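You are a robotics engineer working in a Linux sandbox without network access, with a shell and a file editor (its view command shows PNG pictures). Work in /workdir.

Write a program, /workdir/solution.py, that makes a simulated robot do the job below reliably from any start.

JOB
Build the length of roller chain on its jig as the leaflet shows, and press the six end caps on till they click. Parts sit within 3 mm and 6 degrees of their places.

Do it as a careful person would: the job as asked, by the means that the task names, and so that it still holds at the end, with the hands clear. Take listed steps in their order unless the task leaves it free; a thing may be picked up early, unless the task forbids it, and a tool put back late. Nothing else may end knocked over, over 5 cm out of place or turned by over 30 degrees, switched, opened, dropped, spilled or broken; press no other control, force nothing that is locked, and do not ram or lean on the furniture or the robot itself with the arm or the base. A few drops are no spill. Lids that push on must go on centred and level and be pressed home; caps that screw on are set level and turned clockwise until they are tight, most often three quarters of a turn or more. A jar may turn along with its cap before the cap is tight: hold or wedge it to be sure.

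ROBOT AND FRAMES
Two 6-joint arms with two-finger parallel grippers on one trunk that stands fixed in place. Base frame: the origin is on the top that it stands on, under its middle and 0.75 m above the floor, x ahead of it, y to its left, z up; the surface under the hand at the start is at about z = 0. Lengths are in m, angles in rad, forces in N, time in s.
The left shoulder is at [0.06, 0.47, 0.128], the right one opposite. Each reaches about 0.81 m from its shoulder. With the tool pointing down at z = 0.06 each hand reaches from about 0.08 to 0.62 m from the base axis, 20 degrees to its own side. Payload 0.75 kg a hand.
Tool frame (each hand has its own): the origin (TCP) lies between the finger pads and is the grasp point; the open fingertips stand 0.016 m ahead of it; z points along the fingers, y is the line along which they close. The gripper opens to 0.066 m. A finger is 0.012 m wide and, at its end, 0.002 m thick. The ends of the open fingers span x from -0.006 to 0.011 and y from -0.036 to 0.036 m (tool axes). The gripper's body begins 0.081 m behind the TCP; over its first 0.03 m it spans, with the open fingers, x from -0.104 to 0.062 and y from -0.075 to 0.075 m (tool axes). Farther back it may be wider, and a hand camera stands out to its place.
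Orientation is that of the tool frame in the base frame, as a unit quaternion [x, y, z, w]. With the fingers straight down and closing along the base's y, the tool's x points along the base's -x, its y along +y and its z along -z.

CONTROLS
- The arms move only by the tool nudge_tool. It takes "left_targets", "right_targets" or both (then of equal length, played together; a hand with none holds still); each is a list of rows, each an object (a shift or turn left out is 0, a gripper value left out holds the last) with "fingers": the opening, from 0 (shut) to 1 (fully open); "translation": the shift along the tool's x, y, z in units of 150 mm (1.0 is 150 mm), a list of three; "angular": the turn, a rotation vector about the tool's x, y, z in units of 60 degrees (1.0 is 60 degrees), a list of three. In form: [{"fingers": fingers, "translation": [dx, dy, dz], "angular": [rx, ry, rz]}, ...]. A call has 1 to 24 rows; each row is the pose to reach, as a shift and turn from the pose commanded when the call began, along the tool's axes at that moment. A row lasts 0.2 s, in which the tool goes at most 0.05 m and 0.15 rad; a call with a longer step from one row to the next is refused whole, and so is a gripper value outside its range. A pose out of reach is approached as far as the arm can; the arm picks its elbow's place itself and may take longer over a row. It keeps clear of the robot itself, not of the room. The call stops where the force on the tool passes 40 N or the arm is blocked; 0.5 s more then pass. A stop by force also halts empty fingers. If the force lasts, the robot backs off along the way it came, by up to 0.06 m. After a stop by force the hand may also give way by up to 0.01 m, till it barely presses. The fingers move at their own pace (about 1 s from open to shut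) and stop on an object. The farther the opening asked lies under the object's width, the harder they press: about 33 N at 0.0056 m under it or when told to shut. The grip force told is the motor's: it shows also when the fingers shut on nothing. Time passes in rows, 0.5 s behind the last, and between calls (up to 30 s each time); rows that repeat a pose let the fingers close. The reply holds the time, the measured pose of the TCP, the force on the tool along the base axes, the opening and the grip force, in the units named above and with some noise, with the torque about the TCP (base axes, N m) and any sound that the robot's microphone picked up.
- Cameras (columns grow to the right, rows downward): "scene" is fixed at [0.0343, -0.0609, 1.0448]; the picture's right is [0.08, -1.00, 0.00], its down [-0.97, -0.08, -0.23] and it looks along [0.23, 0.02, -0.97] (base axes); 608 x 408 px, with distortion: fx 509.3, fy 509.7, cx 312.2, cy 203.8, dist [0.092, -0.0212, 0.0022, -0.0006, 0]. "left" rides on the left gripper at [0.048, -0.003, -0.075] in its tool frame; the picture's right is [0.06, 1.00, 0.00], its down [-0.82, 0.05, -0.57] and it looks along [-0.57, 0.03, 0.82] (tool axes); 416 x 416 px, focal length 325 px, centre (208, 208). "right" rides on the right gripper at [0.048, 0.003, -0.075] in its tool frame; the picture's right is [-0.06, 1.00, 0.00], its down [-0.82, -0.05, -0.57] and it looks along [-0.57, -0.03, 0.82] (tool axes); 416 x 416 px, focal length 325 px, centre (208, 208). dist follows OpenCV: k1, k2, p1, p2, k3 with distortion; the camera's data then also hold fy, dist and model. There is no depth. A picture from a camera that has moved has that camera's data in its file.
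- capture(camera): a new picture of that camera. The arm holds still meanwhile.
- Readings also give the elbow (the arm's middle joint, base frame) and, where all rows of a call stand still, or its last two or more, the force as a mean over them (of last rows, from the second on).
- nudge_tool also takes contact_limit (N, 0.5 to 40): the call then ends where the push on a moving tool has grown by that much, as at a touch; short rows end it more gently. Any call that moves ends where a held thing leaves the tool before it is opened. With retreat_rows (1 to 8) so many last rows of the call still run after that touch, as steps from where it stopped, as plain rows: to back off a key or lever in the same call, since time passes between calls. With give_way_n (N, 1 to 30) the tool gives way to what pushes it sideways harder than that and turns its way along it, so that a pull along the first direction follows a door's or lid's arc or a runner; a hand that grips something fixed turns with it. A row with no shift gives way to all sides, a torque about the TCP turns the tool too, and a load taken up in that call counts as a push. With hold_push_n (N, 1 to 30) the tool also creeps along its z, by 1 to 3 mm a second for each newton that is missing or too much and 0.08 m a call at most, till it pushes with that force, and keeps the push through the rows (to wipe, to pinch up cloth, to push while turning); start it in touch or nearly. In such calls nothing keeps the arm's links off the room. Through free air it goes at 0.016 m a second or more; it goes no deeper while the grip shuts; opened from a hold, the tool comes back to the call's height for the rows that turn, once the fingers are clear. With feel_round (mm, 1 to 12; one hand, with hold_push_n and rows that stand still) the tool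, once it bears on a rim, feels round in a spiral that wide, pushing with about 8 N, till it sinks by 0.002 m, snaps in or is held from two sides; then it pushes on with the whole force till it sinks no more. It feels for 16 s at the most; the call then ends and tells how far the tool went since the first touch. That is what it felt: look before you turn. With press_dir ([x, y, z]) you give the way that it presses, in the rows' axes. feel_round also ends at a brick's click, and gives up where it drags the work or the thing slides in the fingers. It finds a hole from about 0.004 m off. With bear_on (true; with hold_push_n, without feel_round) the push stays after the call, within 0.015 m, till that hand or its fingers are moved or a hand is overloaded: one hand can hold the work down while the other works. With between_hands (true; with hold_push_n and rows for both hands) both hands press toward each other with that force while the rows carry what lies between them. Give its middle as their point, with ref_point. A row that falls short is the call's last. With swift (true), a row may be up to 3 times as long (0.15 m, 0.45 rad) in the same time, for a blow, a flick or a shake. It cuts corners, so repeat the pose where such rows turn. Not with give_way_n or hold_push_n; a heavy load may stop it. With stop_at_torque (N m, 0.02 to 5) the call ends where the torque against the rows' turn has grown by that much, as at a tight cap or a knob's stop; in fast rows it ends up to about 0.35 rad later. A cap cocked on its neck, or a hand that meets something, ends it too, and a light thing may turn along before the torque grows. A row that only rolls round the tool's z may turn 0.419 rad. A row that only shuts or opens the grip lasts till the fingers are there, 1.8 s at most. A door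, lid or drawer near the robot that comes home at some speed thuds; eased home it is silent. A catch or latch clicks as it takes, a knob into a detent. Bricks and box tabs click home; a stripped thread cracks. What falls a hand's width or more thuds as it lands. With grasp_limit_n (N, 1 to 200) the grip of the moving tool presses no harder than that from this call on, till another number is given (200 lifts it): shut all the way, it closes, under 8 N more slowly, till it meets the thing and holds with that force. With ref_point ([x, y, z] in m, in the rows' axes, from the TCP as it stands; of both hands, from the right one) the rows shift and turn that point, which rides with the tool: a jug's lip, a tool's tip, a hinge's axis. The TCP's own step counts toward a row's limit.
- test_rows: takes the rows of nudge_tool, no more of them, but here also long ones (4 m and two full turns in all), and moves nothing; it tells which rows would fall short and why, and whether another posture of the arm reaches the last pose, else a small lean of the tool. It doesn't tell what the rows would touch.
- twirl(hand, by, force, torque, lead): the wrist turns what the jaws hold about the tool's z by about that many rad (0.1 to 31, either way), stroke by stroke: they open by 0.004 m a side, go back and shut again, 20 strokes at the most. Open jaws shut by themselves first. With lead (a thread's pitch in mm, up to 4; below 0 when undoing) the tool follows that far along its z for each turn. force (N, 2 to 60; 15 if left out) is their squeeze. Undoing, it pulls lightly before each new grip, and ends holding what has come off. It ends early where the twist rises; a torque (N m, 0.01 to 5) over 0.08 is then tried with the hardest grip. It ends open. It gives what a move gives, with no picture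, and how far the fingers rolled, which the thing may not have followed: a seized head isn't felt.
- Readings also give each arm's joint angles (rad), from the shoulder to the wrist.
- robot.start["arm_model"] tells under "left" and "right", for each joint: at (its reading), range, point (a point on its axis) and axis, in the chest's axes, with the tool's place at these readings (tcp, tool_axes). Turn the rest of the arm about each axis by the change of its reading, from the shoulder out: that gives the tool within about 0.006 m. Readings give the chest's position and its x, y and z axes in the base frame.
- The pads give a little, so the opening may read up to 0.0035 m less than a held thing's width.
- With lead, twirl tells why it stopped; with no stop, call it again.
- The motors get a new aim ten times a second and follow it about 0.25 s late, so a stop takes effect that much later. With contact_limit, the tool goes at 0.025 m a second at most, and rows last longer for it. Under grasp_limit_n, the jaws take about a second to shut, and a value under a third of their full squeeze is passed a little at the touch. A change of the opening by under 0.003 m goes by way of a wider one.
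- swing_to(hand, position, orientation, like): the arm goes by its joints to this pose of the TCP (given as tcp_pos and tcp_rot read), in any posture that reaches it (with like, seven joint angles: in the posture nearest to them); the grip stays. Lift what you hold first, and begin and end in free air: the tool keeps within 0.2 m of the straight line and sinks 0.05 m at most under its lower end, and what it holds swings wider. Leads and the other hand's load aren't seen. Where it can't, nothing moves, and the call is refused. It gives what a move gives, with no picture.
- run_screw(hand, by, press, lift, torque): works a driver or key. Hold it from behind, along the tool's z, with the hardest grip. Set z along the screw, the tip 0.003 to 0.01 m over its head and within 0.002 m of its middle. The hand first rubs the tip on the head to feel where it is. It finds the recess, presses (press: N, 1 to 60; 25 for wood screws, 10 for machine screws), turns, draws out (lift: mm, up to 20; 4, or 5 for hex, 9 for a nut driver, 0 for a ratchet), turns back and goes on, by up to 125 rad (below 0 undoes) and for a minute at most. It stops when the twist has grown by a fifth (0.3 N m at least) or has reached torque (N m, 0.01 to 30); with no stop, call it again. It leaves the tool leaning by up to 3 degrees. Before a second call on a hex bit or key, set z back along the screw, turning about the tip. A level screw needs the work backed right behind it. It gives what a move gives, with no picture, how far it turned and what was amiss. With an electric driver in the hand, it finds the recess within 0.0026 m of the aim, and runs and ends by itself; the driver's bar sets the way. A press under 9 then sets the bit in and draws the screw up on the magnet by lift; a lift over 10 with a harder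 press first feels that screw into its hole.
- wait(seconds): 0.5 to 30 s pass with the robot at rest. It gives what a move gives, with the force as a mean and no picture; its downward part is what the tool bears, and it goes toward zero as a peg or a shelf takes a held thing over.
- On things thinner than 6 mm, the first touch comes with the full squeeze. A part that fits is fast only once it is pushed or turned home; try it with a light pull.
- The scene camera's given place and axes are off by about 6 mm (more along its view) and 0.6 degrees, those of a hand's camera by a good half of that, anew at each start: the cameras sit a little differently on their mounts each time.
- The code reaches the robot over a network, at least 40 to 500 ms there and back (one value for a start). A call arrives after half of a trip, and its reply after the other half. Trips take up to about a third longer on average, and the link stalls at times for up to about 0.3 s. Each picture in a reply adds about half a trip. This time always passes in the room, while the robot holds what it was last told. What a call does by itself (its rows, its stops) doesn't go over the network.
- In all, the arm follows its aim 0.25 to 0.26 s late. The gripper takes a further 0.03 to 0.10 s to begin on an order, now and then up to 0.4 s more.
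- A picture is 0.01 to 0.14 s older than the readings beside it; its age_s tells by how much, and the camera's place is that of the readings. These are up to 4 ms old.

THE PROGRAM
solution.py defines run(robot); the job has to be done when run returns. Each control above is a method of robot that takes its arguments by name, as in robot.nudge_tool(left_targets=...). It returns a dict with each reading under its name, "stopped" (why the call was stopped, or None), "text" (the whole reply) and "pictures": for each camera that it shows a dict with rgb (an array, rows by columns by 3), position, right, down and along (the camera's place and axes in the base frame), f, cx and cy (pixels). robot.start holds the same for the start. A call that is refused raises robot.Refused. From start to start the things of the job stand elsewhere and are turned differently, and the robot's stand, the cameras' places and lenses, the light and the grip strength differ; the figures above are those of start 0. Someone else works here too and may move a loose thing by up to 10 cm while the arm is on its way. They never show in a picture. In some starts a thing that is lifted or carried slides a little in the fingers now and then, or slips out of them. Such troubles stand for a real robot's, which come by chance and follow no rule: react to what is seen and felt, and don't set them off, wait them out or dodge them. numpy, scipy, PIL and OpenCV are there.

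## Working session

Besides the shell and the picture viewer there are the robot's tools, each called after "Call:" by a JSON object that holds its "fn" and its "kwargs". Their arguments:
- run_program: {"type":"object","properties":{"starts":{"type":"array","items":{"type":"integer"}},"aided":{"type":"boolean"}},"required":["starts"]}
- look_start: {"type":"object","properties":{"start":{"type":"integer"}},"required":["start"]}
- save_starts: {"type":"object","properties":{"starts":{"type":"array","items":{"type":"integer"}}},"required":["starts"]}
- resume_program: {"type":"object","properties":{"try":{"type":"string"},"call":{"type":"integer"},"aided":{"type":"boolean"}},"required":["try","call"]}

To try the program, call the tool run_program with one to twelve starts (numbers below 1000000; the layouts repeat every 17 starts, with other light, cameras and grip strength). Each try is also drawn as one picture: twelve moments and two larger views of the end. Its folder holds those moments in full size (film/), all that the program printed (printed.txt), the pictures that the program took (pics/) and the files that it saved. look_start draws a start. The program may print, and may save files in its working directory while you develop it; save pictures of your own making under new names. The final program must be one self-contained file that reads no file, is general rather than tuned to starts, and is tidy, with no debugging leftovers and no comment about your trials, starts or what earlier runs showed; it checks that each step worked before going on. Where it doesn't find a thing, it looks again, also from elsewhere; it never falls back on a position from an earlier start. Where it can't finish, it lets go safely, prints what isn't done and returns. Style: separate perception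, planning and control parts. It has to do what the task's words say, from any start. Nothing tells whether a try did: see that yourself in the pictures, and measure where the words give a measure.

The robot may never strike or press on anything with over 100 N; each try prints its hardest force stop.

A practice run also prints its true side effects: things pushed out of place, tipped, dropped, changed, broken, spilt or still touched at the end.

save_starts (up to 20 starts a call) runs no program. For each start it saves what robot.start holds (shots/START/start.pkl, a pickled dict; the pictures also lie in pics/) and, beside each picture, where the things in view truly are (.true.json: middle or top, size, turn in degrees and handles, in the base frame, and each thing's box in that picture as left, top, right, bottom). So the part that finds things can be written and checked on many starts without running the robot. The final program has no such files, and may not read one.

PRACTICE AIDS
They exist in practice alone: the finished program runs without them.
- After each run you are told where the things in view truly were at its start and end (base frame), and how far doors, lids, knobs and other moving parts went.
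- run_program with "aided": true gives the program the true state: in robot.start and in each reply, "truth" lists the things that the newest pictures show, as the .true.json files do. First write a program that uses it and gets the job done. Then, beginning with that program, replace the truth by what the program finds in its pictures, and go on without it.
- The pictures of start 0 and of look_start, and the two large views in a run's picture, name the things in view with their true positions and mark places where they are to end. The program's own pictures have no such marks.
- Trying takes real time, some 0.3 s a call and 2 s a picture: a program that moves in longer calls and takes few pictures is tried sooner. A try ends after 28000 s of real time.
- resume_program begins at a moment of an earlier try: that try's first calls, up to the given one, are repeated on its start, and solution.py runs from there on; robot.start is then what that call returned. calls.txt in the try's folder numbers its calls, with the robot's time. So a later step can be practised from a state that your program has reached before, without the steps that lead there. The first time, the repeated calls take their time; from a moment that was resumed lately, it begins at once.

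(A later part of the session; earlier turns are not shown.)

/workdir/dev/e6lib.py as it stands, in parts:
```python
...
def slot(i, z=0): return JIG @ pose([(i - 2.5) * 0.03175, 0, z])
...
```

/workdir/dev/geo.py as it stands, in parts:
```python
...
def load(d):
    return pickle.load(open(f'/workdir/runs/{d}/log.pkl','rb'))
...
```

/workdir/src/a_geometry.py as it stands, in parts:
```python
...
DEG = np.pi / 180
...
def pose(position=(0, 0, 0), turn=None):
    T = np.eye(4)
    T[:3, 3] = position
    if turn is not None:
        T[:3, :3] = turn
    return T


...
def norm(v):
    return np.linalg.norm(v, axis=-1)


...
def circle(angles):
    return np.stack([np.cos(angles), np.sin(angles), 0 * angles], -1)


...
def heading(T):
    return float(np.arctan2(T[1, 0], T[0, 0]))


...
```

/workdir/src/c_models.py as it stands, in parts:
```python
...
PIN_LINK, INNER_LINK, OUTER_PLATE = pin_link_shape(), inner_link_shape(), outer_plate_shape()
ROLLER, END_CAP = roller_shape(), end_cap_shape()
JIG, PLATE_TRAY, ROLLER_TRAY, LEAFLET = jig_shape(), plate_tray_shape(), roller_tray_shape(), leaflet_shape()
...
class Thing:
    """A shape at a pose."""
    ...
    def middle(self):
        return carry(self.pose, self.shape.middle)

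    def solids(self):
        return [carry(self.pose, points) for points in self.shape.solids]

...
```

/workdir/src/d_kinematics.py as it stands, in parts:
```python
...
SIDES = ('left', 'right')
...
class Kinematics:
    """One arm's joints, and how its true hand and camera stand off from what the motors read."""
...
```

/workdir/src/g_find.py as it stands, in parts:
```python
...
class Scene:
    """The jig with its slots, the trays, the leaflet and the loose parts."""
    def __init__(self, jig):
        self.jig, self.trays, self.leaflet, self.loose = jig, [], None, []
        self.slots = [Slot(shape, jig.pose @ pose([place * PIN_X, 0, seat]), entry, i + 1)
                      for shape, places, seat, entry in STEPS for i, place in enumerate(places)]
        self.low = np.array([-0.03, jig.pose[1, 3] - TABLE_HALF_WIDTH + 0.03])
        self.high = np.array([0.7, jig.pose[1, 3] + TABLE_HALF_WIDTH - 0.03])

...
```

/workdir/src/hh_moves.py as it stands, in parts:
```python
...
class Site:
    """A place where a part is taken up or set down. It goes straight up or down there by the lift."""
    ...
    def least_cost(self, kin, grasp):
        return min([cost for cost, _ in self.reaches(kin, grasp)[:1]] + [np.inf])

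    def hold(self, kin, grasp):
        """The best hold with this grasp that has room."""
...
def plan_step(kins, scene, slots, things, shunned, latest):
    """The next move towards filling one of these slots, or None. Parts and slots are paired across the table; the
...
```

```bash
cd /workdir; cat dev/s1.py dev/devwrap.py dev/lib.py dev/fake.py dev/v1.py; cat dev/e6lib.py dev/e11run.py
```

```text
PARKED = np.array([0.29, 0.45, 0.3])
UNSEEN = [Thing(block_shape('things', 700, 1400, 165), pose([0.3, 0, 0])),
          Thing(block_shape('leaflet', 300, 640, 340), pose([0.41, 0, 0], rot_y(12 * DEG)) @ pose([0.15, 0, 0])),
          Thing(block_shape('wall', 1500, 200, 1000), pose([0.3, 0.72, 0]))]


def travel(arm, q, things):
    path = route(arm.kin, arm.q, q, hand_balls(FULL_OPENING), things)
    if path is None:
        print('no route', arm.side, arm.q, q)
        return False
    return arm.follow(path, FULL_OPENING)


def park(arm, things):
    return travel(arm, arm.kin.solve(pose(PARKED * [1, -arm.kin.sign, 1], hand_turn(0, 0))), things)


def look_at(arm, target, distance, views, things, **options):
    earlier = [v for v in views if v.shows(target[None])[0] and norm(v.eye - target) < (0.55 if options else 0.42)
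               and (v.kin is arm.kin or not options)]
    q = viewpoint(arm.kin, arm.q, target, distance, things, earlier, **options)
    if q is None:
        print('no viewpoint', arm.side, target)
    elif travel(arm, q, things):
        views.append(arm.look())


def run(robot):
    rig = Rig(robot)
    views = []
    for arm in rig.arms:
        park(arm, UNSEEN)
    rig.call('capture', camera='scene')
    for arm in rig.arms:
        for row, y in enumerate((0.54, 0.42, 0.3, 0.18, 0.06)):
            for x in (0.45, 0.3, 0.15 if y < 0.35 else 0.21)[::1 - 2 * (row % 2)]:
                look_at(arm, np.array([x, -arm.kin.sign * y, 0]), 0.205, views, UNSEEN)
        park(arm, UNSEEN)
    kins = [arm.kin for arm in rig.arms]
    sightings = [(v, l) for v in views if abs(v.eye[1]) < 0.35 for l in [sight_jig(v)] if l is not None]
    for arm in rig.arms:
        for i in range(9):
            jig = rough_calibration(sightings, kins)
            for v in views: v.place(v.nudge)
            look_at(arm, carry(jig.pose, [(0.02, -0.02)[i % 2], 0, 0.02]), (0.205, 0.205, 0.25)[i % 3], views, UNSEEN,
                    tilts=(5, 20, 35, 48), roll_worth=0.5)
            l = sight_jig(views[-1])
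            if l is not None: sightings.append((views[-1], l))
        park(arm, UNSEEN)
    jig = rough_calibration(sightings, kins)
    fine_calibration(views, [jig], kins)
    print(len(sightings), jig.pose[:3, 3] * 1000, heading(jig.pose) / DEG)
    import pickle
    pickle.dump(({k.side: k.errors for k in kins}, jig.pose), open('cal.pkl', 'wb'))


# ---- development logging (not part of the final program) ----
import pickle as _pickle, time as _time, traceback as _traceback
_run = run


class _Logged:
    def __init__(self, robot):
        self._robot, self.start, self.Refused = robot, robot.start, robot.Refused
        self._file, self.count = open('log.pkl', 'wb'), 0
        self._put('start', {}, robot.start)
        globals()['DEV'] = self

    def _put(self, name, arguments, reply):
        reply = dict(reply)
        reply['pictures'] = {k: dict(p, rgb=cv2.imencode('.png', np.asarray(p['rgb'], np.uint8))[1].tobytes())
                             for k, p in reply.get('pictures', {}).items()}
        if reply.get('truth'): self.truth = reply['truth']
        _pickle.dump((name, arguments, reply), self._file); self._file.flush()

    def __getattr__(self, name):
        def call(**arguments):
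            reply = getattr(self._robot, name)(**arguments)
            self.count += 1
            self._put(name, arguments, reply)
            if reply.get('stopped') or 'out of reach' in reply['text']:
                print('   !! #%d' % self.count, reply.get('stopped'), [l for l in reply['text'].split('\n') if 'out of reach' in l])
            if reply.get('heard'): print('   heard #%d' % self.count, reply['heard'])
            return reply
        return call


def run(robot):
    np.set_printoptions(suppress=True, linewidth=200, precision=1)
    t0, c0 = _time.time(), _time.process_time()
    logged = _Logged(robot)
    try: _run(logged)
    finally: print('calls %d real %.0f cpu %.0f' % (logged.count, _time.time() - t0, _time.process_time() - c0))
"""Loads the sources into this namespace, plus helpers for logs."""
import sys, glob, pickle, time, os
sys.path.insert(0,'/workdir/dev')
for _f in sorted(glob.glob('/workdir/src/*.py')): exec(compile(open(_f).read(),_f,'exec'))
from geo import tile
np.set_printoptions(suppress=True,linewidth=200,precision=2)
CAL10 = dict(left=[2.9,-0.5,-1.3,1.4,0.5,0.7, -0.8,1.4,5.4,10.7,7.5,-3.5, 5.3,1.3,2.3,2.5,-5.5,0.1],
           right=[-2.7,1.3,0,0.5,-1.6,0.5, 10.6,-12.5,-2.5,-49.7,25.4,16.5, 2.3,1.9,1.2,-4.4,13.0,0.9])
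def cam_pose(p):
    return pose(p['position'],Rotation.from_matrix(np.array([p['right'],p['down'],p['along']]).T).as_matrix())
def read_q(kin,r):
    s=kin.side
    return kin.refine(np.delete(r[s+'_joint angles'],2),np.array(r[s+'_tcp_pos']),Rotation.from_quat(r[s+'_tcp_rot']).as_matrix(),0.001)
def old_views(run,kins=None):
    L=pickle.load(open(f'/workdir/runs/{run}/log.pkl','rb'))
    if kins is None:
        kins={s:Kinematics(s) for s in SIDES}
        st=L[0][2] if 'left' in L[0][2].get('pictures',{}) else pickle.load(open('/workdir/shots/%s/start.pkl'%run.split('start')[1],'rb'))
        for s,k in kins.items(): k.given_mount=inverse(k.read_pose(read_q(k,st)))@cam_pose(st['pictures'][s])
    out=[]; last=L[0][2]
    for i,(n,kw,r) in enumerate(L):
        if n=='capture':
            s=kw['camera']
            if s=='scene': continue
            k=kins[s]; p=r['pictures'][s]; T=cam_pose(p)@inverse(k.given_mount)
            v=View(p,k,k.refine(read_q(k,last),T[:3,3],T[:3,:3],0.0001),last[s+'_opening']); v.truth=r.get('truth'); v.n=i; v.opening=last[s+'_opening']; v.raw=p['rgb']; out.append(v)
        elif 'left_tcp_pos' in r: last=r
    return kins,out
def draw(v,things,k=1,scenery=None,mask=False,crop=None,label=None):
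    im=cv2.resize(getattr(v,'raw',v.rgb),None,fx=k,fy=k,interpolation=cv2.INTER_CUBIC)
    if mask:
        m=cv2.resize(v.free,None,fx=k,fy=k,interpolation=cv2.INTER_NEAREST); im[cv2.morphologyEx(m,cv2.MORPH_GRADIENT,np.ones((2,2),np.uint8))>0]=(255,0,0)
    for t in things:
        for u in v.project(carry(t.pose,v.edges(t,things if scenery is None else scenery)[0])): cv2.circle(im,tuple(np.round(((u+0.5)*k-0.5)*16).astype(int)),8 if k<2 else 14,(0,255,0),-1,cv2.LINE_AA,4)
    if crop is not None:
        c=np.clip((v.project(np.array(crop[0]))*k).astype(int),crop[1]//2,416*k-crop[1]//2); h=crop[1]//2
        im=im[c[1]-h:c[1]+h,c[0]-h:c[0]+h]
    im=np.ascontiguousarray(im[::-1,::-1])
    cv2.putText(im,str(getattr(v,'n','')) if label is None else label,(3,14),0,0.5,(255,0,0),1)
    return im
def read_log(run,decode=True):
    d=run if os.path.isdir(run) else glob.glob(f'/workdir/runs/{run}*')[0]
    f=open(d+'/log.pkl','rb'); L=[]
    while True:
        try: n,kw,r=pickle.load(f)
        except Exception: return L
        if decode:
            for p in r['pictures'].values(): p['rgb']=cv2.imdecode(np.frombuffer(p['rgb'],np.uint8),cv2.IMREAD_COLOR)
        L.append((n,kw,r))
def log_views(run,errors=None):
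    L=read_log(run); st=L[0][2]; kins={s:Kinematics(s) for s in SIDES}; out=[]; last=st; truth={}
    for s,k in kins.items():
        k.given_mount=inverse(k.read_pose(read_q(k,st)))@cam_pose(st['pictures'][s])
        if errors is not None: k.errors=errors[s]
    for i,(n,kw,r) in enumerate(L):
        for t in r.get('truth') or []: truth[(t['name'],round(t['centre'][0]*100),round(t['centre'][1]*100))]=t
        if n=='capture' and kw['camera']!='scene':
            s=kw['camera']; k=kins[s]; p=r['pictures'][s]; T=cam_pose(p)@inverse(k.given_mount)
            v=View(p,k,k.refine(read_q(k,last),T[:3,3],T[:3,:3],0.0001),last[s+'_opening']); v.truth=r.get('truth'); v.n=i; v.raw=p['rgb']; out.append(v)
        elif 'left_tcp_pos' in r: last=r
    return kins,out,list(truth.values())
def top(a): return np.ascontiguousarray(a[::-1,::-1])
def survey(n):
    d=glob.glob(f'/workdir/runs/01[56]_start{n}')[0]
    err,J=pickle.load(open(d+'/cal.pkl','rb'))
    kins,V,truth=log_views(d,err)
    return kins,V,truth,Thing(JIG,J)
def survey2(n):
    d=glob.glob(f'/workdir/runs/01[56]_start{n}')[0]
    err,P=pickle.load(open(f'/tmp/cal2_{n}.pkl','rb'))
    kins,V,truth=log_views(d,err)
    return kins,V,truth,[Thing(s,T) for s,T in zip((JIG,PLATE_TRAY,ROLLER_TRAY,LEAFLET),P)]
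"""A kinematic stand-in for the robot, to test motion code offline."""
from lib import *
class Fake:
    class Refused(Exception): pass
    def __init__(s,n):
        s.start=pickle.load(open(f'/workdir/shots/{n}/start.pkl','rb')); s.k={x:Kinematics(x) for x in SIDES}; s.q={x:read_q(s.k[x],s.start) for x in SIDES}
        s.m={x:inverse(s.k[x].read_pose(s.q[x]))@cam_pose(s.start['pictures'][x]) for x in SIDES}; s.rows=0; s.calls=0; s.trace=[]
    def nudge_tool(s,**kw):
        s.calls+=1
        for x in SIDES:
            T0=s.k[x].read_pose(s.q[x]); P=T0
            for r in kw.get(x+'_targets',[]):
                T=T0@from_twist(np.r_[np.array(r['translation'])*0.15,np.array(r['angular'])*np.pi/3]); d=to_twist(inverse(P)@T); P=T; s.rows+=1
                assert norm(d[:3])<0.05 and norm(d[3:])<0.15,d
                s.q[x]=s.k[x].solve(T,False); s.trace.append((x,T[:3,3]))
        r=dict(stopped=None,text='')
        for x in SIDES:
            T=s.k[x].read_pose(s.q[x]); r[x+'_tcp_pos']=T[:3,3]; r[x+'_tcp_rot']=Rotation.from_matrix(T[:3,:3]).as_quat(); r[x+'_joint angles']=np.insert(s.q[x],2,0); r[x+'_opening']=0.066
        return r
    def capture(s,camera):
        if camera=='scene': return dict(stopped=None,text='')
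        C=s.k[camera].read_pose(s.q[camera])@s.m[camera]
        return dict(stopped=None,text='',pictures={camera:dict(s.start['pictures'][camera],position=C[:3,3],right=C[:3,0],down=C[:3,1],along=C[:3,2])})
from lib import *
for n in map(int,sys.argv[1:]):
    kins,V,truth,F=survey2(n); t0=time.time()
    sc=Scene(F[0]); sc.find_fixtures(V[:30]); sc.find_parts(V)
    print(n,[sum(p.shape is s[0] for p in sc.loose) for s in STEPS],'%.0fs'%(time.time()-t0),[(p.shape.name,np.round(p.middle*1000).tolist(),round(np.arccos(p.pose[2,2])/DEG),round(float(p.share),2)) for p in sc.loose if p.pose[2,2]<0.995 or p.share<0.55])
    pickle.dump(({s:(k.errors,k.given_mount) for s,k in kins.items()},sc.jig.pose,[(t.shape.name,t.pose) for t in sc.trays+[sc.leaflet]],[(t.shape.name,t.pose) for t in sc.loose]),open(f'/tmp/scene_{n}.pkl','wb'))
JIG = pose([0.2612, 0.0495, 0.021], rot_z(89.8 * DEG))
def slot(i, z=0): return JIG @ pose([(i - 2.5) * 0.03175, 0, z])
ENDS = np.array([[0.015875, 0, 0], [-0.015875, 0, 0]])
def near(rig, name, xy):
    c = [t for t in rig.truth if t['name'] == name]
    t = min(c, key=lambda t: norm(np.array(t['centre'][:2]) - xy)); return t
def show(rig, name, xy):
    rig.snap('scene')
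    try: t = near(rig, name, xy); print('   truth', t['centre'], t['yaw'], t['tilt'], t['foot_top_z'])
    except ValueError: print('   truth none')
def state(a, tag): print(tag, '#%d' % (len(a.rig.log) - 1), 'p', a.tool[:3, 3] * 1000, 'open %.1f' % (a.opening * 1000), 'grip', a.grip_force, 'F', a.force, 'slack', a.slack * 1000)
def up(T, h): return shifted(T, [0, 0, h])
def flip_to(P, az):
    return P @ pose(turn=rot_z(np.pi)) if np.cos(heading(P) - az - np.pi / 2) < 0 else P
def pick(rig, a, P, G, opening, back=0.06, lift=0.05, **kw):
    T = P @ G
    pre = T @ pose([0, 0, -back])
    a.line(up(pre, max(0, 0.22 - pre[2, 3])), 0.03, opening=opening); a.line(pre); rig.snap(a.side)
    a.line(T @ pose([0, 0, -0.006]), 0.01); a.line(T, 0.003)
    print('aim', a.aim(T, [[0, 0.02, 0.005], [0, -0.02, 0.005]]) * 1000, a.tries); rig.snap(a.side)
    G = inverse(P) @ a.tool
    a.set_fingers(0, **kw); state(a, 'gripped'); rig.snap(a.side)
    a.line(up(T, lift), 0.01); state(a, 'lifted'); rig.snap(a.side)
    return G
def insert(rig, a, S, G, name, pts0, depth, dip=0.005):
    """S: pose of the part when it first touches"""
    pts = carry(inverse(G), pts0)
    a.line(up(S, 0.02) @ G, 0.015); rig.snap(a.side)
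    a.line(up(S, 0.008) @ G, 0.004); a.line(up(S, 0.002) @ G, 0.002)
    print('aim', a.aim(S @ G, pts, dip=True) * 1000, a.tries, a.miss(S @ G, pts)[0] * 1000); rig.snap(a.side)
    show(rig, name, S[:2, 3])
    a.dip(up(S, -dip) @ G, pts); state(a, 'dipped'); print(a.miss(S @ G, pts)[0] * 1000); rig.snap(a.side)
    a.line(up(S, -depth) @ G, 0.002 if depth < 0.02 else 0.005, touching=True); state(a, 'down'); print(a.miss(S @ G, pts)[0] * 1000); rig.snap(a.side)
    show(rig, name, S[:2, 3])
    a.send([a.q] * 2, touching=True)
    a.set_fingers(a.opening + 0.008); state(a, 'opened'); rig.snap(a.side)
def look(rig, a):
    for y, lean, az, z in [(0.08, 0, 0, 0.2), (0.02, 40, 0, 0.18), (0.06, 30, -50, 0.19)]:
        a.line(pose([0.25, y, z], hand_turn(az * DEG, lean * DEG)), opening=0.066); rig.snap(a.side)
ONE = np.zeros((1, 3))
def main(rig):
    L, R = rig.arms['left'], rig.arms['right']
    global JIG; JIG = shifted(JIG, [-0.001, 0, 0])
    for name, xy, s, az, lean, depth in [('outer plate', (0.206, 0.423), 4.5, 0, 0, 0.035)]:
        L.line(up(L.tool, 0.22 - L.tool[2, 3]))
        L.line(pose([xy[0] + 0.03, xy[1], 0.22], hand_turn(az * DEG, 0.)), 0.03, opening=0.066)
        rig.snap('scene'); rig.snap('left'); t = near(rig, name, xy)
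        P = flip_to(pose(t['centre'][:2] + [t['foot_top_z'][0]], rot_z(t['yaw'] * DEG)), az * DEG)
        G = pose([0, 0, 0.0], hand_turn(-np.pi / 2, lean * DEG)) @ pose([-0.0028, 0, -0.0166])
        T = P @ G
        L.line(up(T, 0.05), opening=0.058); L.line(up(T, 0.008), 0.01); L.line(up(T, 0.003), 0.002); state(L, 'over')
        L.aim(T, [[0, 0.02, 0.016], [0, -0.02, 0.016]]); rig.snap('left')
        for dz in [0.001, 0, -0.001, -0.002, -0.003]:
            L.line(up(T, dz), 0.001, touching=True); state(L, 'touch')
        rig.snap('left')
        G = inverse(P) @ L.tool
        L.set_fingers(0); state(L, 'gripped'); rig.snap('left')
        L.line(up(T, 0.04), 0.01); rig.snap('left')
        if L.opening < 0.01: return
        L.line(up(L.tool, 0.2 - L.tool[2, 3]))
        insert(rig, L, slot(s, 0.135), G, name, ENDS, depth, 0.007)
        L.line(up(L.tool, 0.2 - L.tool[2, 3]), 0.01); rig.snap('left')
        show(rig, name, slot(s)[:2, 3])
    look(rig, L)
    L.line(pose([0.3, 0.35, 0.25], hand_turn(0, 0)))
    for xy, s, az, lean, h in [((0.26, -0.17), 0, 0, 30, 0.09), ((0.264, -0.234), 1, 90, 10, 0.1), ((0.267, -0.299), 2, 45, 20, 0.1)]:
        name = 'conveyor roller'
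        R.line(pose([xy[0], xy[1], 0.22], hand_turn(az * DEG, lean * DEG)), 0.03, opening=0.066)
        rig.snap('scene'); rig.snap('right'); t = near(rig, name, xy)
        if norm(np.array(t['centre'][:2]) - xy) > 0.003: print('moved', t['centre'])
        P = pose(t['centre'][:2] + [t['foot_top_z'][0]], rot_z(az * DEG))
        G = pose([0, 0, h], hand_turn(0, lean * DEG)) @ pose([-0.0028, 0, -0.004])
        G = pick(rig, R, P, G, 0.04, lift=0.04)
        R.line(up(R.tool, 0.28 - R.tool[2, 3]))
        insert(rig, R, pose(slot(s, 0.135)[:3, 3], rot_z(az * DEG)), G, name, ONE, 0.105, 0.007)
        R.line(up(R.tool, 0.22 - R.tool[2, 3]), 0.01); rig.snap('right')
        show(rig, name, slot(s)[:2, 3])
    for xy, s, az, lean in [((0.158, -0.176), 0, 0, 0), ((0.162, -0.241), 1, 0, 25)]:
        name = 'end cap'
        R.line(pose([xy[0], xy[1], 0.22], hand_turn(az * DEG, lean * DEG)), 0.03, opening=0.066)
        rig.snap('scene'); rig.snap('right'); t = near(rig, name, xy)
        P = pose(t['centre'][:2] + [t['foot_top_z'][0]], rot_z(az * DEG))
        G = pose([0, 0, 0.009], hand_turn(0, lean * DEG)) @ pose([-0.0028, 0, -0.011])
        G = pick(rig, R, P, G, 0.036, lift=0.04)
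        R.line(up(R.tool, 0.22 - R.tool[2, 3]))
        S = pose(slot(s, 0.135)[:3, 3], rot_z(az * DEG)); a = R; pts = carry(inverse(G), ONE)
        a.line(up(S, 0.02) @ G, 0.015); rig.snap(a.side)
        a.line(up(S, 0.008) @ G, 0.004); a.line(up(S, 0.002) @ G, 0.002)
        print('aim', a.aim(S @ G, pts, dip=True) * 1000, a.tries, a.miss(S @ G, pts)[0] * 1000); rig.snap(a.side)
        a.dip(up(S, -0.005) @ G, pts); state(a, 'dipped'); print(a.miss(S @ G, pts)[0] * 1000); rig.snap(a.side)
        for d in [0.008, 0.011, 0.015, 0.02]:
            a.line(up(S, -d) @ G, 0.002, touching=True); state(a, 'down'); print(a.miss(S @ G, pts)[0] * 1000)
        rig.snap(a.side); show(rig, name, S[:2, 3])
        a.send([a.q] * 2, touching=True)
        a.set_fingers(a.opening + 0.008); rig.snap(a.side)
        R.line(up(R.tool, 0.2 - R.tool[2, 3]), 0.01); rig.snap('right')
        show(rig, name, slot(s)[:2, 3])
    R.line(pose([0.22, 0.02, 0.2], hand_turn(0, 0.6)), opening=0.066); rig.snap('right')
```

View /workdir/start0/pics/000_scene.png

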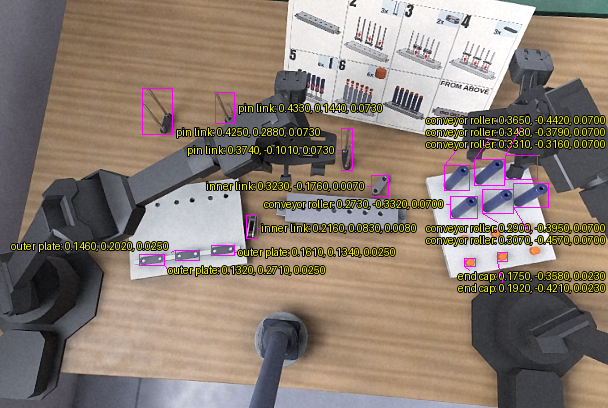

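```bash
cd /workdir; ls runs; ls /tmp/scene_*.pkl; ls src/*.py; cat > dev/w1.py <<'EOF'
from lib import *
SH={s.name:s for s in (PIN_LINK,INNER_LINK,OUTER_PLATE,ROLLER,END_CAP,PLATE_TRAY,ROLLER_TRAY,LEAFLET)}
def load_scene(n):
    ks,J,F,Lo=pickle.load(open(f'/tmp/scene_{n}.pkl','rb'))
    kins=[Kinematics(s) for s in SIDES]
    for k in kins: k.errors,k.given_mount=ks[k.side]
    sc=Scene(Thing(JIG,J)); sc.trays=[Thing(SH[a],T) for a,T in F if a!='leaflet']; sc.leaflet=[Thing(SH[a],T) for a,T in F if a=='leaflet'][0]
    sc.loose=[Thing(SH[a],T) for a,T in Lo]
    return kins,sc
if __name__=='__main__':
  for n in map(int,sys.argv[1:]):
    kins,sc=load_scene(n); print('==',n,n%17,sc.jig.pose[:2,3]); T0=time.time()
    latest=None
    for shape,*_ in STEPS:
        for tries in range(20):
            slots=[s for s in sc.slots if s.shape is shape and not s.filled]
            if not slots or not any(p.shape is shape for p in sc.loose): break
            t0=time.time(); m=plan_step(kins,sc,slots,sc.things,[],latest)
            if m is None: print(shape.name,'NO PLAN %.1fs'%(time.time()-t0)); break
            a,b=m.start.hold(m.kin,m.grasp),m.end.hold(m.kin,m.grasp)
            ta,tb=a.pose@m.grasp.pose,b.pose@m.grasp.pose
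            print('%-13s %-5s cost %.1f (g%.1f a%.1f b%.1f) from %s to %s lean %.0f/%.0f w %.0f d %.0f short %.0f  %.1fs'%(m.slot.name,m.kin.side,m.cost,m.grasp.cost,a.cost,b.cost,np.round(m.part.middle*1000),'slot' if m.end.slot else np.round(m.end.pose[:3,3]*1000),np.arccos(-ta[2,2])/DEG,np.arccos(-tb[2,2])/DEG,m.grasp.width*1000,m.grasp.pinch[2]*1000,b.short*1000,time.time()-t0))
            if m.end.slot: sc.loose.remove(m.part); m.slot.filled=True; latest=None
            else: m.part.pose=b.pose; latest=(m.part,m.slot)
    print('%.0fs'%(time.time()-T0))
EOF
cd dev; timeout 550 python w1.py 105
```

```text
002_start1
003_start3
005_start10
005_start27
005_start44
006_start10
007_start10
008_start10
009_start10
010_start10
011_start10
012_start10
013_start10
014_start10
015_start102
015_start103
015_start104
015_start105
015_start106
015_start107
015_start108
015_start109
015_start110
016_start111
016_start112
016_start113
016_start114
016_start115
016_start116
016_start117
016_start118
/tmp/scene_102.pkl
/tmp/scene_103.pkl
/tmp/scene_104.pkl
/tmp/scene_105.pkl
/tmp/scene_106.pkl
/tmp/scene_107.pkl
/tmp/scene_108.pkl
/tmp/scene_109.pkl
/tmp/scene_110.pkl
/tmp/scene_111.pkl
/tmp/scene_112.pkl
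/tmp/scene_113.pkl
/tmp/scene_114.pkl
/tmp/scene_115.pkl
/tmp/scene_116.pkl
/tmp/scene_117.pkl
/tmp/scene_118.pkl
src/a_geometry.py
src/b_shape.py
src/c_models.py
src/d_kinematics.py
src/e_vision.py
src/f_calibration.py
src/g_find.py
src/h_planning.py
src/hh_moves.py
src/i_control.py
== 105 3 [ 0.26 -0.1 ]
pin link 2    left  cost 4.3 (g0.6 a0.0 b0.3) from [423. 117.  73.] to [140.   0.   0.] lean 25/25 w 37 d 4 short 0  4.3s
pin link 2    right cost 0.4 (g0.4 a0.0 b0.0) from [140.   0.  72.] to slot lean 55/55 w 37 d 4 short 0  0.3s
pin link NO PLAN 4.4s
inner link NO PLAN 2.1s
outer plate 2 left  cost 1.9 (g0.7 a0.0 b1.1) from [214. 202.  25.] to slot lean 30/30 w 16 d 12 short 47  0.3s
outer plate NO PLAN 0.6s
roller NO PLAN 5.5s
end cap NO PLAN 10.8s
28s
```

```bash
cd /workdir/dev; cat > w2.py <<'EOF'
from w1 import *
kins,sc=load_scene(105)
for p in sc.loose: print(p.shape.name,p.middle*1000,heading(p.pose)/DEG,np.arccos(p.pose[2,2])/DEG)
print([ (t.shape.name,t.middle*1000,heading(t.pose)/DEG) for t in sc.fixtures+[sc.leaflet]])
def why(site,kin):
    r=[(g,site.least_cost(kin,g)) for g in GRASPS[site.shape]]
    ok=[(g,site.hold(kin,g).cost) for g,c in r if c<np.inf]
    return len(r),len(ok),sum(c<np.inf for g,c in ok),round(min([c+g.cost for g,c in ok]+[99]),1)
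for p in sc.loose:
    s=Site(p.shape,p.pose,[t for t in sc.things if t is not p]); print(p.shape.name,np.round(p.middle*1000),[why(s,k) for k in kins])
for sl in sc.slots:
    s=Site(sl.shape,sl.pose,sc.things,(),sl); print(sl.name,np.round(sl.middle*1000),[why(s,k) for k in kins]); sl.filled=True
EOF
timeout 550 python w2.py
```

```text
inner link [ 386.59 -175.91    7.32] 119.65489240300161 0.44048245744673803
outer plate [204.05 271.71  25.08] 98.29242008781131 0.044389887881500625
roller [ 327.98 -463.43   71.7 ] -3.041539429565176 0.12673355466109001
inner link [165.45 211.26   6.84] 112.13281577013667 0.17272168093868082
pin link [124.17 -94.3   74.03] 60.83599386159735 0.1619488853358955
roller [ 368.58 -326.3    71.28] -8.560569732559895 0.07337151211729265
pin link [422.85 117.05  72.75] 77.99380570319893 0.32619189365800927
roller [ 377.91 -390.6    71.24] 6.2665962171719505 0.1075237952413421
roller [ 309.14 -334.8    71.3 ] -3.0038815733272752 0.19213503176879485
roller [ 318.61 -399.12   71.54] -2.70418839732162 0.13698731620888505
pin link [103.64 309.16  72.89] 159.84172592799428 0.46255758126939356
roller [ 387.24 -454.98   71.19] 1.271987551227121 0.17743984408890873
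end cap [ 217.85 -413.8    24.78] -6.1165080389925555 0.10490046493621692
end cap [ 255.12 -342.95   24.08] -4.654504552971339 0.10608003826369478
end cap [ 227.08 -477.8    25.07] -0.12875048226656538 0.11526678245117529
end cap [ 273.4  -471.2    24.97] 2.8803691520046004 0.22406246172793504
end cap [ 208.54 -349.64   24.06] -4.686953053316479 0.12052712083215514
end cap [ 264.04 -407.15   24.66] -4.826780655826686 0.17650035173519496
outer plate [224.04 132.96  25.8 ] 98.22212079349987 0.22976860471837687
outer plate [214.01 202.15  25.38] 97.92712008747759 0.05994256137370728
[('jig', array([ 256.66, -101.43,   10.5 ]), -90.15818748914577), ('plate tray', array([271.5 , 210.71,  12.  ]), -81.71035099041521), ('roller tray', array([ 298.79, -402.17,    8.  ]), -81.8180684778572), ('leaflet', array([627.23,  -0.3 ,  91.6 ]), -96.4264173079628)]
inner link [ 387. -176.    7.] [(36, 2, np.int64(2), np.float64(3.3)), (36, 32, np.int64(26), np.float64(0.1))]
outer plate [204. 272.  25.] [(10, 10, np.int64(8), np.float64(0.0)), (10, 0, 0, 99)]
roller [ 328. -463.   72.] [(26, 0, 0, 99), (26, 26, np.int64(26), np.float64(0.0))]
inner link [165. 211.   7.] [(36, 32, np.int64(17), np.float64(0.0)), (36, 2, 0, 99)]
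pin link [124. -94.  74.] [(108, 100, np.int64(6), np.float64(2.0)), (108, 108, np.int64(97), np.float64(0.0))]
roller [ 369. -326.   71.] [(26, 0, 0, 99), (26, 26, np.int64(26), np.float64(0.0))]
pin link [423. 117.  73.] [(108, 108, np.int64(96), np.float64(0.0)), (108, 0, 0, 99)]
roller [ 378. -391.   71.] [(26, 0, 0, 99), (26, 26, np.int64(25), np.float64(0.0))]
roller [ 309. -335.   71.] [(26, 0, 0, 99), (26, 26, np.int64(26), np.float64(0.0))]
roller [ 319. -399.   72.] [(26, 0, 0, 99), (26, 26, np.int64(26), np.float64(0.0))]
pin link [104. 309.  73.] [(108, 83, np.int64(63), np.float64(0.6)), (108, 5, 0, 99)]
roller [ 387. -455.   71.] [(26, 0, 0, 99), (26, 26, np.int64(26), np.float64(0.0))]
end cap [ 218. -414.   25.] [(35, 0, 0, 99), (35, 22, np.int64(14), np.float64(0.0))]
end cap [ 255. -343.   24.] [(35, 0, 0, 99), (35, 22, np.int64(22), np.float64(0.0))]
end cap [ 227. -478.   25.] [(35, 0, 0, 99), (35, 22, np.int64(20), np.float64(0.0))]
end cap [ 273. -471.   25.] [(35, 0, 0, 99), (35, 22, np.int64(22), np.float64(0.0))]
end cap [ 209. -350.   24.] [(35, 0, 0, 99), (35, 22, np.int64(22), np.float64(0.0))]
end cap [ 264. -407.   25.] [(35, 0, 0, 99), (35, 22, np.int64(8), np.float64(0.0))]
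outer plate [224. 133.  26.] [(10, 10, np.int64(10), np.float64(0.0)), (10, 5, np.int64(5), np.float64(0.7))]
outer plate [214. 202.  25.] [(10, 10, np.int64(10), np.float64(0.0)), (10, 1, np.int64(1), np.float64(2.2))]
pin link 1 [  432. 63398.    84.] [(108, 0, 0, 99), (108, 0, 0, 99)]
pin link 2 [ 257. -101.   84.] [(108, 33, np.int64(2), np.float64(4.9)), (108, 108, np.int64(88), np.float64(0.0))]
pin link 3 [    81. -63601.     84.] [(108, 0, 0, 99), (108, 0, 0, 99)]
inner link 1 [  344. 31648.    30.] [(36, 0, 0, 99), (36, 0, 0, 99)]
inner link 2 [   169. -31851.     30.] [(36, 0, 0, 99), (36, 0, 0, 99)]
outer plate 1 [  432. 63398.    37.] [(10, 0, 0, 99), (10, 0, 0, 99)]
outer plate 2 [ 257. -101.   37.] [(10, 4, np.int64(4), np.float64(1.8)), (10, 10, np.int64(10), np.float64(1.1))]
outer plate 3 [    81. -63601.     37.] [(10, 0, 0, 99), (10, 0, 0, 99)]
roller 1 [  476. 79273.    92.] [(26, 0, 0, 99), (26, 0, 0, 99)]
roller 2 [  388. 47523.    92.] [(26, 0, 0, 99), (26, 0, 0, 99)]
roller 3 [  300. 15774.    92.] [(26, 0, 0, 99), (26, 0, 0, 99)]
roller 4 [   213. -15976.     92.] [(26, 0, 0, 99), (26, 0, 0, 99)]
roller 5 [   125. -47726.     92.] [(26, 0, 0, 99), (26, 0, 0, 99)]
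roller 6 [    38. -79476.     92.] [(26, 0, 0, 99), (26, 0, 0, 99)]
end cap 1 [  476. 79273.   154.] [(35, 0, 0, 99), (35, 0, 0, 99)]
end cap 2 [  388. 47523.   154.] [(35, 0, 0, 99), (35, 0, 0, 99)]
end cap 3 [  300. 15774.   154.] [(35, 0, 0, 99), (35, 0, 0, 99)]
end cap 4 [   213. -15976.    154.] [(35, 0, 0, 99), (35, 0, 0, 99)]
end cap 5 [   125. -47726.    154.] [(35, 0, 0, 99), (35, 0, 0, 99)]
end cap 6 [    38. -79476.    154.] [(35, 0, 0, 99), (35, 0, 0, 99)]
```

```bash
cd /workdir; sed -i 's/pose(\[place \* PIN_X, 0, seat\])/pose([place * PIN_X * MM, 0, seat])/' src/g_find.py; cd dev; (timeout 550 python w1.py 105 > /tmp/o1.txt 2>&1 &) ; timeout 550 python w1.py 104; cat /tmp/o1.txt
```

```text
== 104 2 [ 0.26 -0.1 ]
pin link 1    left  cost 0.4 (g0.4 a0.0 b0.0) from [161. 291.  73.] to slot lean 35/35 w 37 d 12 short 0  0.2s
pin link 3    right cost 0.0 (g0.0 a0.0 b0.0) from [ 352. -100.   73.] to slot lean 35/35 w 37 d 4 short 0  22.7s
pin link NO PLAN 19.6s
inner link 1  left  cost 2.4 (g0.7 a0.0 b1.7) from [369. 327.   7.] to slot lean 45/45 w 47 d 14 short 0  0.2s
inner link 2  right cost 1.7 (g0.5 a0.0 b1.2) from [149. -98.   8.] to slot lean 0/0 w 16 d 12 short 62  0.7s
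outer plate 1 left  cost 1.4 (g0.3 a0.0 b1.1) from [242. 233.  25.] to slot lean 20/20 w 16 d 12 short 55  0.1s
outer plate 2 left  cost 2.4 (g0.7 a0.0 b1.7) from [243. 163.  25.] to slot lean 30/30 w 16 d 12 short 71  0.1s
outer plate 3 right cost 1.4 (g0.3 a0.0 b1.1) from [244.  94.  25.] to slot lean 20/20 w 16 d 12 short 55  0.1s
roller 1      right cost 0.3 (g0.3 a0.0 b0.0) from [ 339. -358.   71.] to slot lean 25/25 w 20 d 4 short 0  0.2s
roller 2      right cost 0.1 (g0.1 a0.0 b0.0) from [ 396. -377.   71.] to slot lean 15/15 w 20 d 4 short 0  0.2s
roller 3      right cost 0.0 (g0.0 a0.0 b0.0) from [ 319. -419.   71.] to slot lean 5/5 w 20 d 4 short 0  0.2s
roller 4      right cost 0.0 (g0.0 a0.0 b0.0) from [ 376. -439.   71.] to slot lean 5/5 w 20 d 4 short 0  0.3s
roller 5      right cost 0.0 (g0.0 a0.0 b0.0) from [ 298. -481.   71.] to slot lean 5/5 w 20 d 4 short 0  0.2s
roller 6      right cost 0.0 (g0.0 a0.0 b0.0) from [ 355. -500.   71.] to slot lean 5/5 w 20 d 4 short 0  0.2s
end cap 1     right cost 0.0 (g0.0 a0.0 b0.0) from [ 231. -246.    8.] to slot lean 10/10 w 16 d 12 short 0  0.2s
end cap 2     right cost 0.0 (g0.0 a0.0 b0.0) from [ 287. -340.   24.] to slot lean 0/0 w 16 d 12 short 0  0.2s
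end cap 3     right cost 0.0 (g0.0 a0.0 b0.0) from [ 222. -387.   24.] to slot lean 0/0 w 16 d 12 short 0  0.2s
end cap 4     right cost 0.0 (g0.0 a0.0 b0.0) from [ 267. -402.   24.] to slot lean 0/0 w 16 d 12 short 0  0.2s
end cap 5     right cost 0.2 (g0.2 a0.0 b0.0) from [ 201. -448.   24.] to slot lean 10/10 w 16 d 12 short 0  0.4s
end cap 6     right cost 0.0 (g0.0 a0.0 b0.0) from [ 246. -463.   24.] to slot lean 0/0 w 16 d 12 short 0  0.2s
46s
== 105 3 [ 0.26 -0.1 ]
pin link 1    left  cost 0.7 (g0.6 a0.0 b0.1) from [104. 309.  73.] to slot lean 25/25 w 37 d 4 short 0  0.4s
pin link 2    left  cost 4.0 (g0.0 a0.0 b0.2) from [423. 117.  73.] to [140.   0.   0.] lean 35/35 w 37 d 4 short 0  6.7s
pin link 2    right cost 0.7 (g0.4 a0.3 b0.1) from [140.   0.  72.] to slot lean 35/35 w 37 d 12 short 0  0.8s
pin link 3    right cost 0.5 (g0.4 a0.0 b0.1) from [124. -94.  74.] to slot lean 35/35 w 37 d 12 short 0  0.6s
inner link 1  left  cost 2.1 (g0.3 a0.0 b1.8) from [165. 211.   7.] to slot lean 45/45 w 47 d 12 short 0  0.3s
inner link 2  right cost 1.8 (g0.5 a0.0 b1.3) from [ 387. -176.    7.] to slot lean 0/0 w 16 d 12 short 62  1.2s
outer plate 1 left  cost 1.4 (g0.3 a0.0 b1.1) from [204. 272.  25.] to slot lean 20/20 w 16 d 12 short 55  0.2s
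outer plate 2 left  cost 2.3 (g0.7 a0.0 b1.6) from [214. 202.  25.] to slot lean 30/30 w 16 d 12 short 71  0.1s
outer plate 3 right cost 2.3 (g0.7 a0.0 b1.5) from [224. 133.  26.] to slot lean 30/30 w 16 d 12 short 39  0.2s
roller 1      right cost 0.3 (g0.1 a0.0 b0.2) from [ 369. -326.   71.] to slot lean 15/15 w 20 d 4 short 0  0.3s
roller 2      right cost 0.1 (g0.1 a0.0 b0.0) from [ 309. -335.   71.] to slot lean 15/15 w 20 d 4 short 0  0.3s
roller 3      right cost 0.0 (g0.0 a0.0 b0.0) from [ 378. -391.   71.] to slot lean 5/5 w 20 d 4 short 0  0.3s
roller 4      right cost 0.0 (g0.0 a0.0 b0.0) from [ 319. -399.   72.] to slot lean 5/5 w 20 d 4 short 0  0.4s
roller 5      right cost 0.0 (g0.0 a0.0 b0.0) from [ 387. -455.   71.] to slot lean 5/5 w 20 d 4 short 0  0.4s
roller 6      right cost 0.0 (g0.0 a0.0 b0.0) from [ 328. -463.   72.] to slot lean 5/5 w 20 d 4 short 0  0.4s
end cap 1     right cost 0.0 (g0.0 a0.0 b0.0) from [ 255. -343.   24.] to slot lean 10/10 w 16 d 12 short 0  0.3s
end cap 2     right cost 0.0 (g0.0 a0.0 b0.0) from [ 209. -350.   24.] to slot lean 0/0 w 16 d 12 short 0  0.3s
end cap 3     right cost 0.0 (g0.0 a0.0 b0.0) from [ 264. -407.   25.] to slot lean 0/0 w 16 d 12 short 0  0.3s
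end cap 4     right cost 0.0 (g0.0 a0.0 b0.0) from [ 218. -414.   25.] to slot lean 10/10 w 16 d 12 short 0  0.3s
end cap 5     right cost 0.0 (g0.0 a0.0 b0.0) from [ 273. -471.   25.] to slot lean 0/0 w 16 d 12 short 0  0.2s
end cap 6     right cost 0.0 (g0.0 a0.0 b0.0) from [ 227. -478.   25.] to slot lean 0/0 w 16 d 12 short 0  0.2s
14s
```

```bash
cd /workdir/dev; sed -i "s/^            print('%-13s/            if m.cost>float(os.environ.get('C',0)) or time.time()-t0>3: print('%-13s/" w1.py; sed -i "s/print(shape.name,'NO PLAN %.1fs'%(time.time()-t0))/print(shape.name,'NO PLAN %.1fs'%(time.time()-t0),[np.round(p.middle*1000) for p in sc.loose if p.shape is shape],[s.name for s in slots])/" w1.py; export C=3; (timeout 570 python w1.py 102 104 106 109 110 111 112 > /tmp/o1.txt 2>&1 &) ; timeout 570 python w1.py 113 114 115 116 117 118; sleep 30; cat /tmp/o1.txt
```

```text
== 113 11 [0.26 0.  ]
7s
== 114 12 [ 0.26 -0.1 ]
inner link 2  left  cost 6.5 (g1.6 a1.0 b3.9) from [304.  83.   7.] to slot lean 30/30 w 16 d 14 short 78  7.5s
14s
== 115 13 [ 0.26 -0.1 ]
7s
== 116 14 [0.26 0.1 ]
inner link 2  left  cost 5.0 (g0.9 a2.8 b1.2) from [218. 527.   6.] to slot lean 0/0 w 16 d 14 short 62  4.4s
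10s
== 117 15 [0.26 0.  ]
inner link 2  right cost 6.2 (g2.4 a1.4 b2.4) from [308. -12.   8.] to slot lean 24/25 w 47 d 14 short 86  10.1s
17s
== 118 16 [ 0.26 -0.1 ]
inner link 1  left  cost 6.4 (g0.9 a1.0 b0.0) from [191. 348.   7.] to [160.   0.   0.] lean 0/0 w 16 d 14 short 0  7.7s
15s
```

```bash
sleep 60; cat /tmp/o1.txt; ps aux | grep w1 | head -3
```

```text
== 102 0 [ 0.26 -0.1 ]
pin link 2    left  cost 4.0 (g0.5 a0.0 b0.0) from [435. 143.  73.] to [140.   0.   0.] lean 25/25 w 37 d 12 short 0  1.4s
10s
== 104 2 [ 0.26 -0.1 ]
pin link 3    right cost 0.0 (g0.0 a0.0 b0.0) from [ 352. -100.   73.] to slot lean 35/35 w 37 d 4 short 0  31.8s
pin link NO PLAN 22.3s [array([504., 122.,   4.])] ['pin link 2']
60s
== 106 4 [0.26 0.1 ]
7s
== 109 7 [0.26 0.  ]
5s
== 110 8 [0.26 0.1 ]
pin link 3    left  cost 0.0 (g0.0 a0.0 b0.0) from [153. 149.  73.] to slot lean 35/35 w 37 d 4 short 0  18.3s
pin link NO PLAN 21.3s [array([186., 263.,  73.]), array([186., 263.,  73.])] ['pin link 1', 'pin link 2']
outer plate 2 left  cost 0.5 (g0.1 a0.0 b0.4) from [223. 422.  25.] to slot lean 10/10 w 16 d 12 short 16  3.5s
outer plate 3 left  cost 1.1 (g0.0 a0.0 b1.1) from [225. 353.  26.] to slot lean 0/0 w 16 d 12 short 55  3.7s
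outer plate NO PLAN 3.1s [array([215., 493.,  24.])] ['outer plate 1']
53s
== 111 9 [0.26 0.  ]
inner link NO PLAN 17.1s [array([132., 370.,   7.])] ['inner link 2']
21s
== 112 10 [0.26 0.05]
7s
agent     4342  0.0  0.0   4320  2644 ?        S    19:48   0:00 grep w1
```

```bash
cd /workdir/dev; cat > w2.py <<'EOF'
from w1 import *
def plot(sc,path,extra=()):
    im=np.full((700,1300,3),255,np.uint8)
    def px(p): return np.column_stack([650-p[:,1]*1000,650-p[:,0]*1000]).astype(np.int32)
    for t in sc.things+list(extra):
        for s in t.solids(): cv2.polylines(im,[cv2.convexHull(px(s))],True,(0,0,0) if t not in sc.loose else (255,0,0),1)
    for y in (0.47,-0.47): cv2.circle(im,tuple(px(np.array([[0.06,y,0]]))[0].tolist()),116,(0,160,0))
    return im
def why(site,kin):
    r=[(g,site.least_cost(kin,g)) for g in GRASPS[site.shape]]
    ok=[(g,site.hold(kin,g).cost) for g,c in r if c<np.inf]
    return len(r),len(ok),sum(c<np.inf for g,c in ok),round(min([c+g.cost for g,c in ok]+[99]),1)
if __name__=='__main__':
  ims=[]
  for n,xy in ((104,(504,122)),(110,(215,493)),(111,(132,370))):
    kins,sc=load_scene(n); p=min(sc.loose,key=lambda p:norm(p.middle[:2]*1000-xy))
    s=Site(p.shape,p.pose,[t for t in sc.things if t is not p]); print(n,p.shape.name,np.round(p.middle*1000),p.pose[:3,:3].T.ravel(),[why(s,k) for k in kins])
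    ims.append(plot(sc,None)[:,:700])
  cv2.imwrite('/tmp/a.png',cv2.resize(np.hstack(ims),None,fx=0.8,fy=0.8,interpolation=cv2.INTER_AREA)[...,::-1])
EOF
timeout 550 python w2.py
```

```text
104 pin link [504. 122.   4.] [ 0.34  0.94 -0.02  0.06  0.    1.    0.94 -0.34 -0.05] [(108, 0, 0, 99), (108, 0, 0, 99)]
110 outer plate [215. 493.  24.] [-0.04  1.   -0.01 -0.96 -0.04 -0.28 -0.28  0.    0.96] [(10, 9, 0, 99), (10, 0, 0, 99)]
111 inner link [132. 370.   7.] [ 1.   -0.07 -0.    0.07  1.    0.    0.   -0.    1.  ] [(36, 28, 0, 99), (36, 0, 0, 99)]
```

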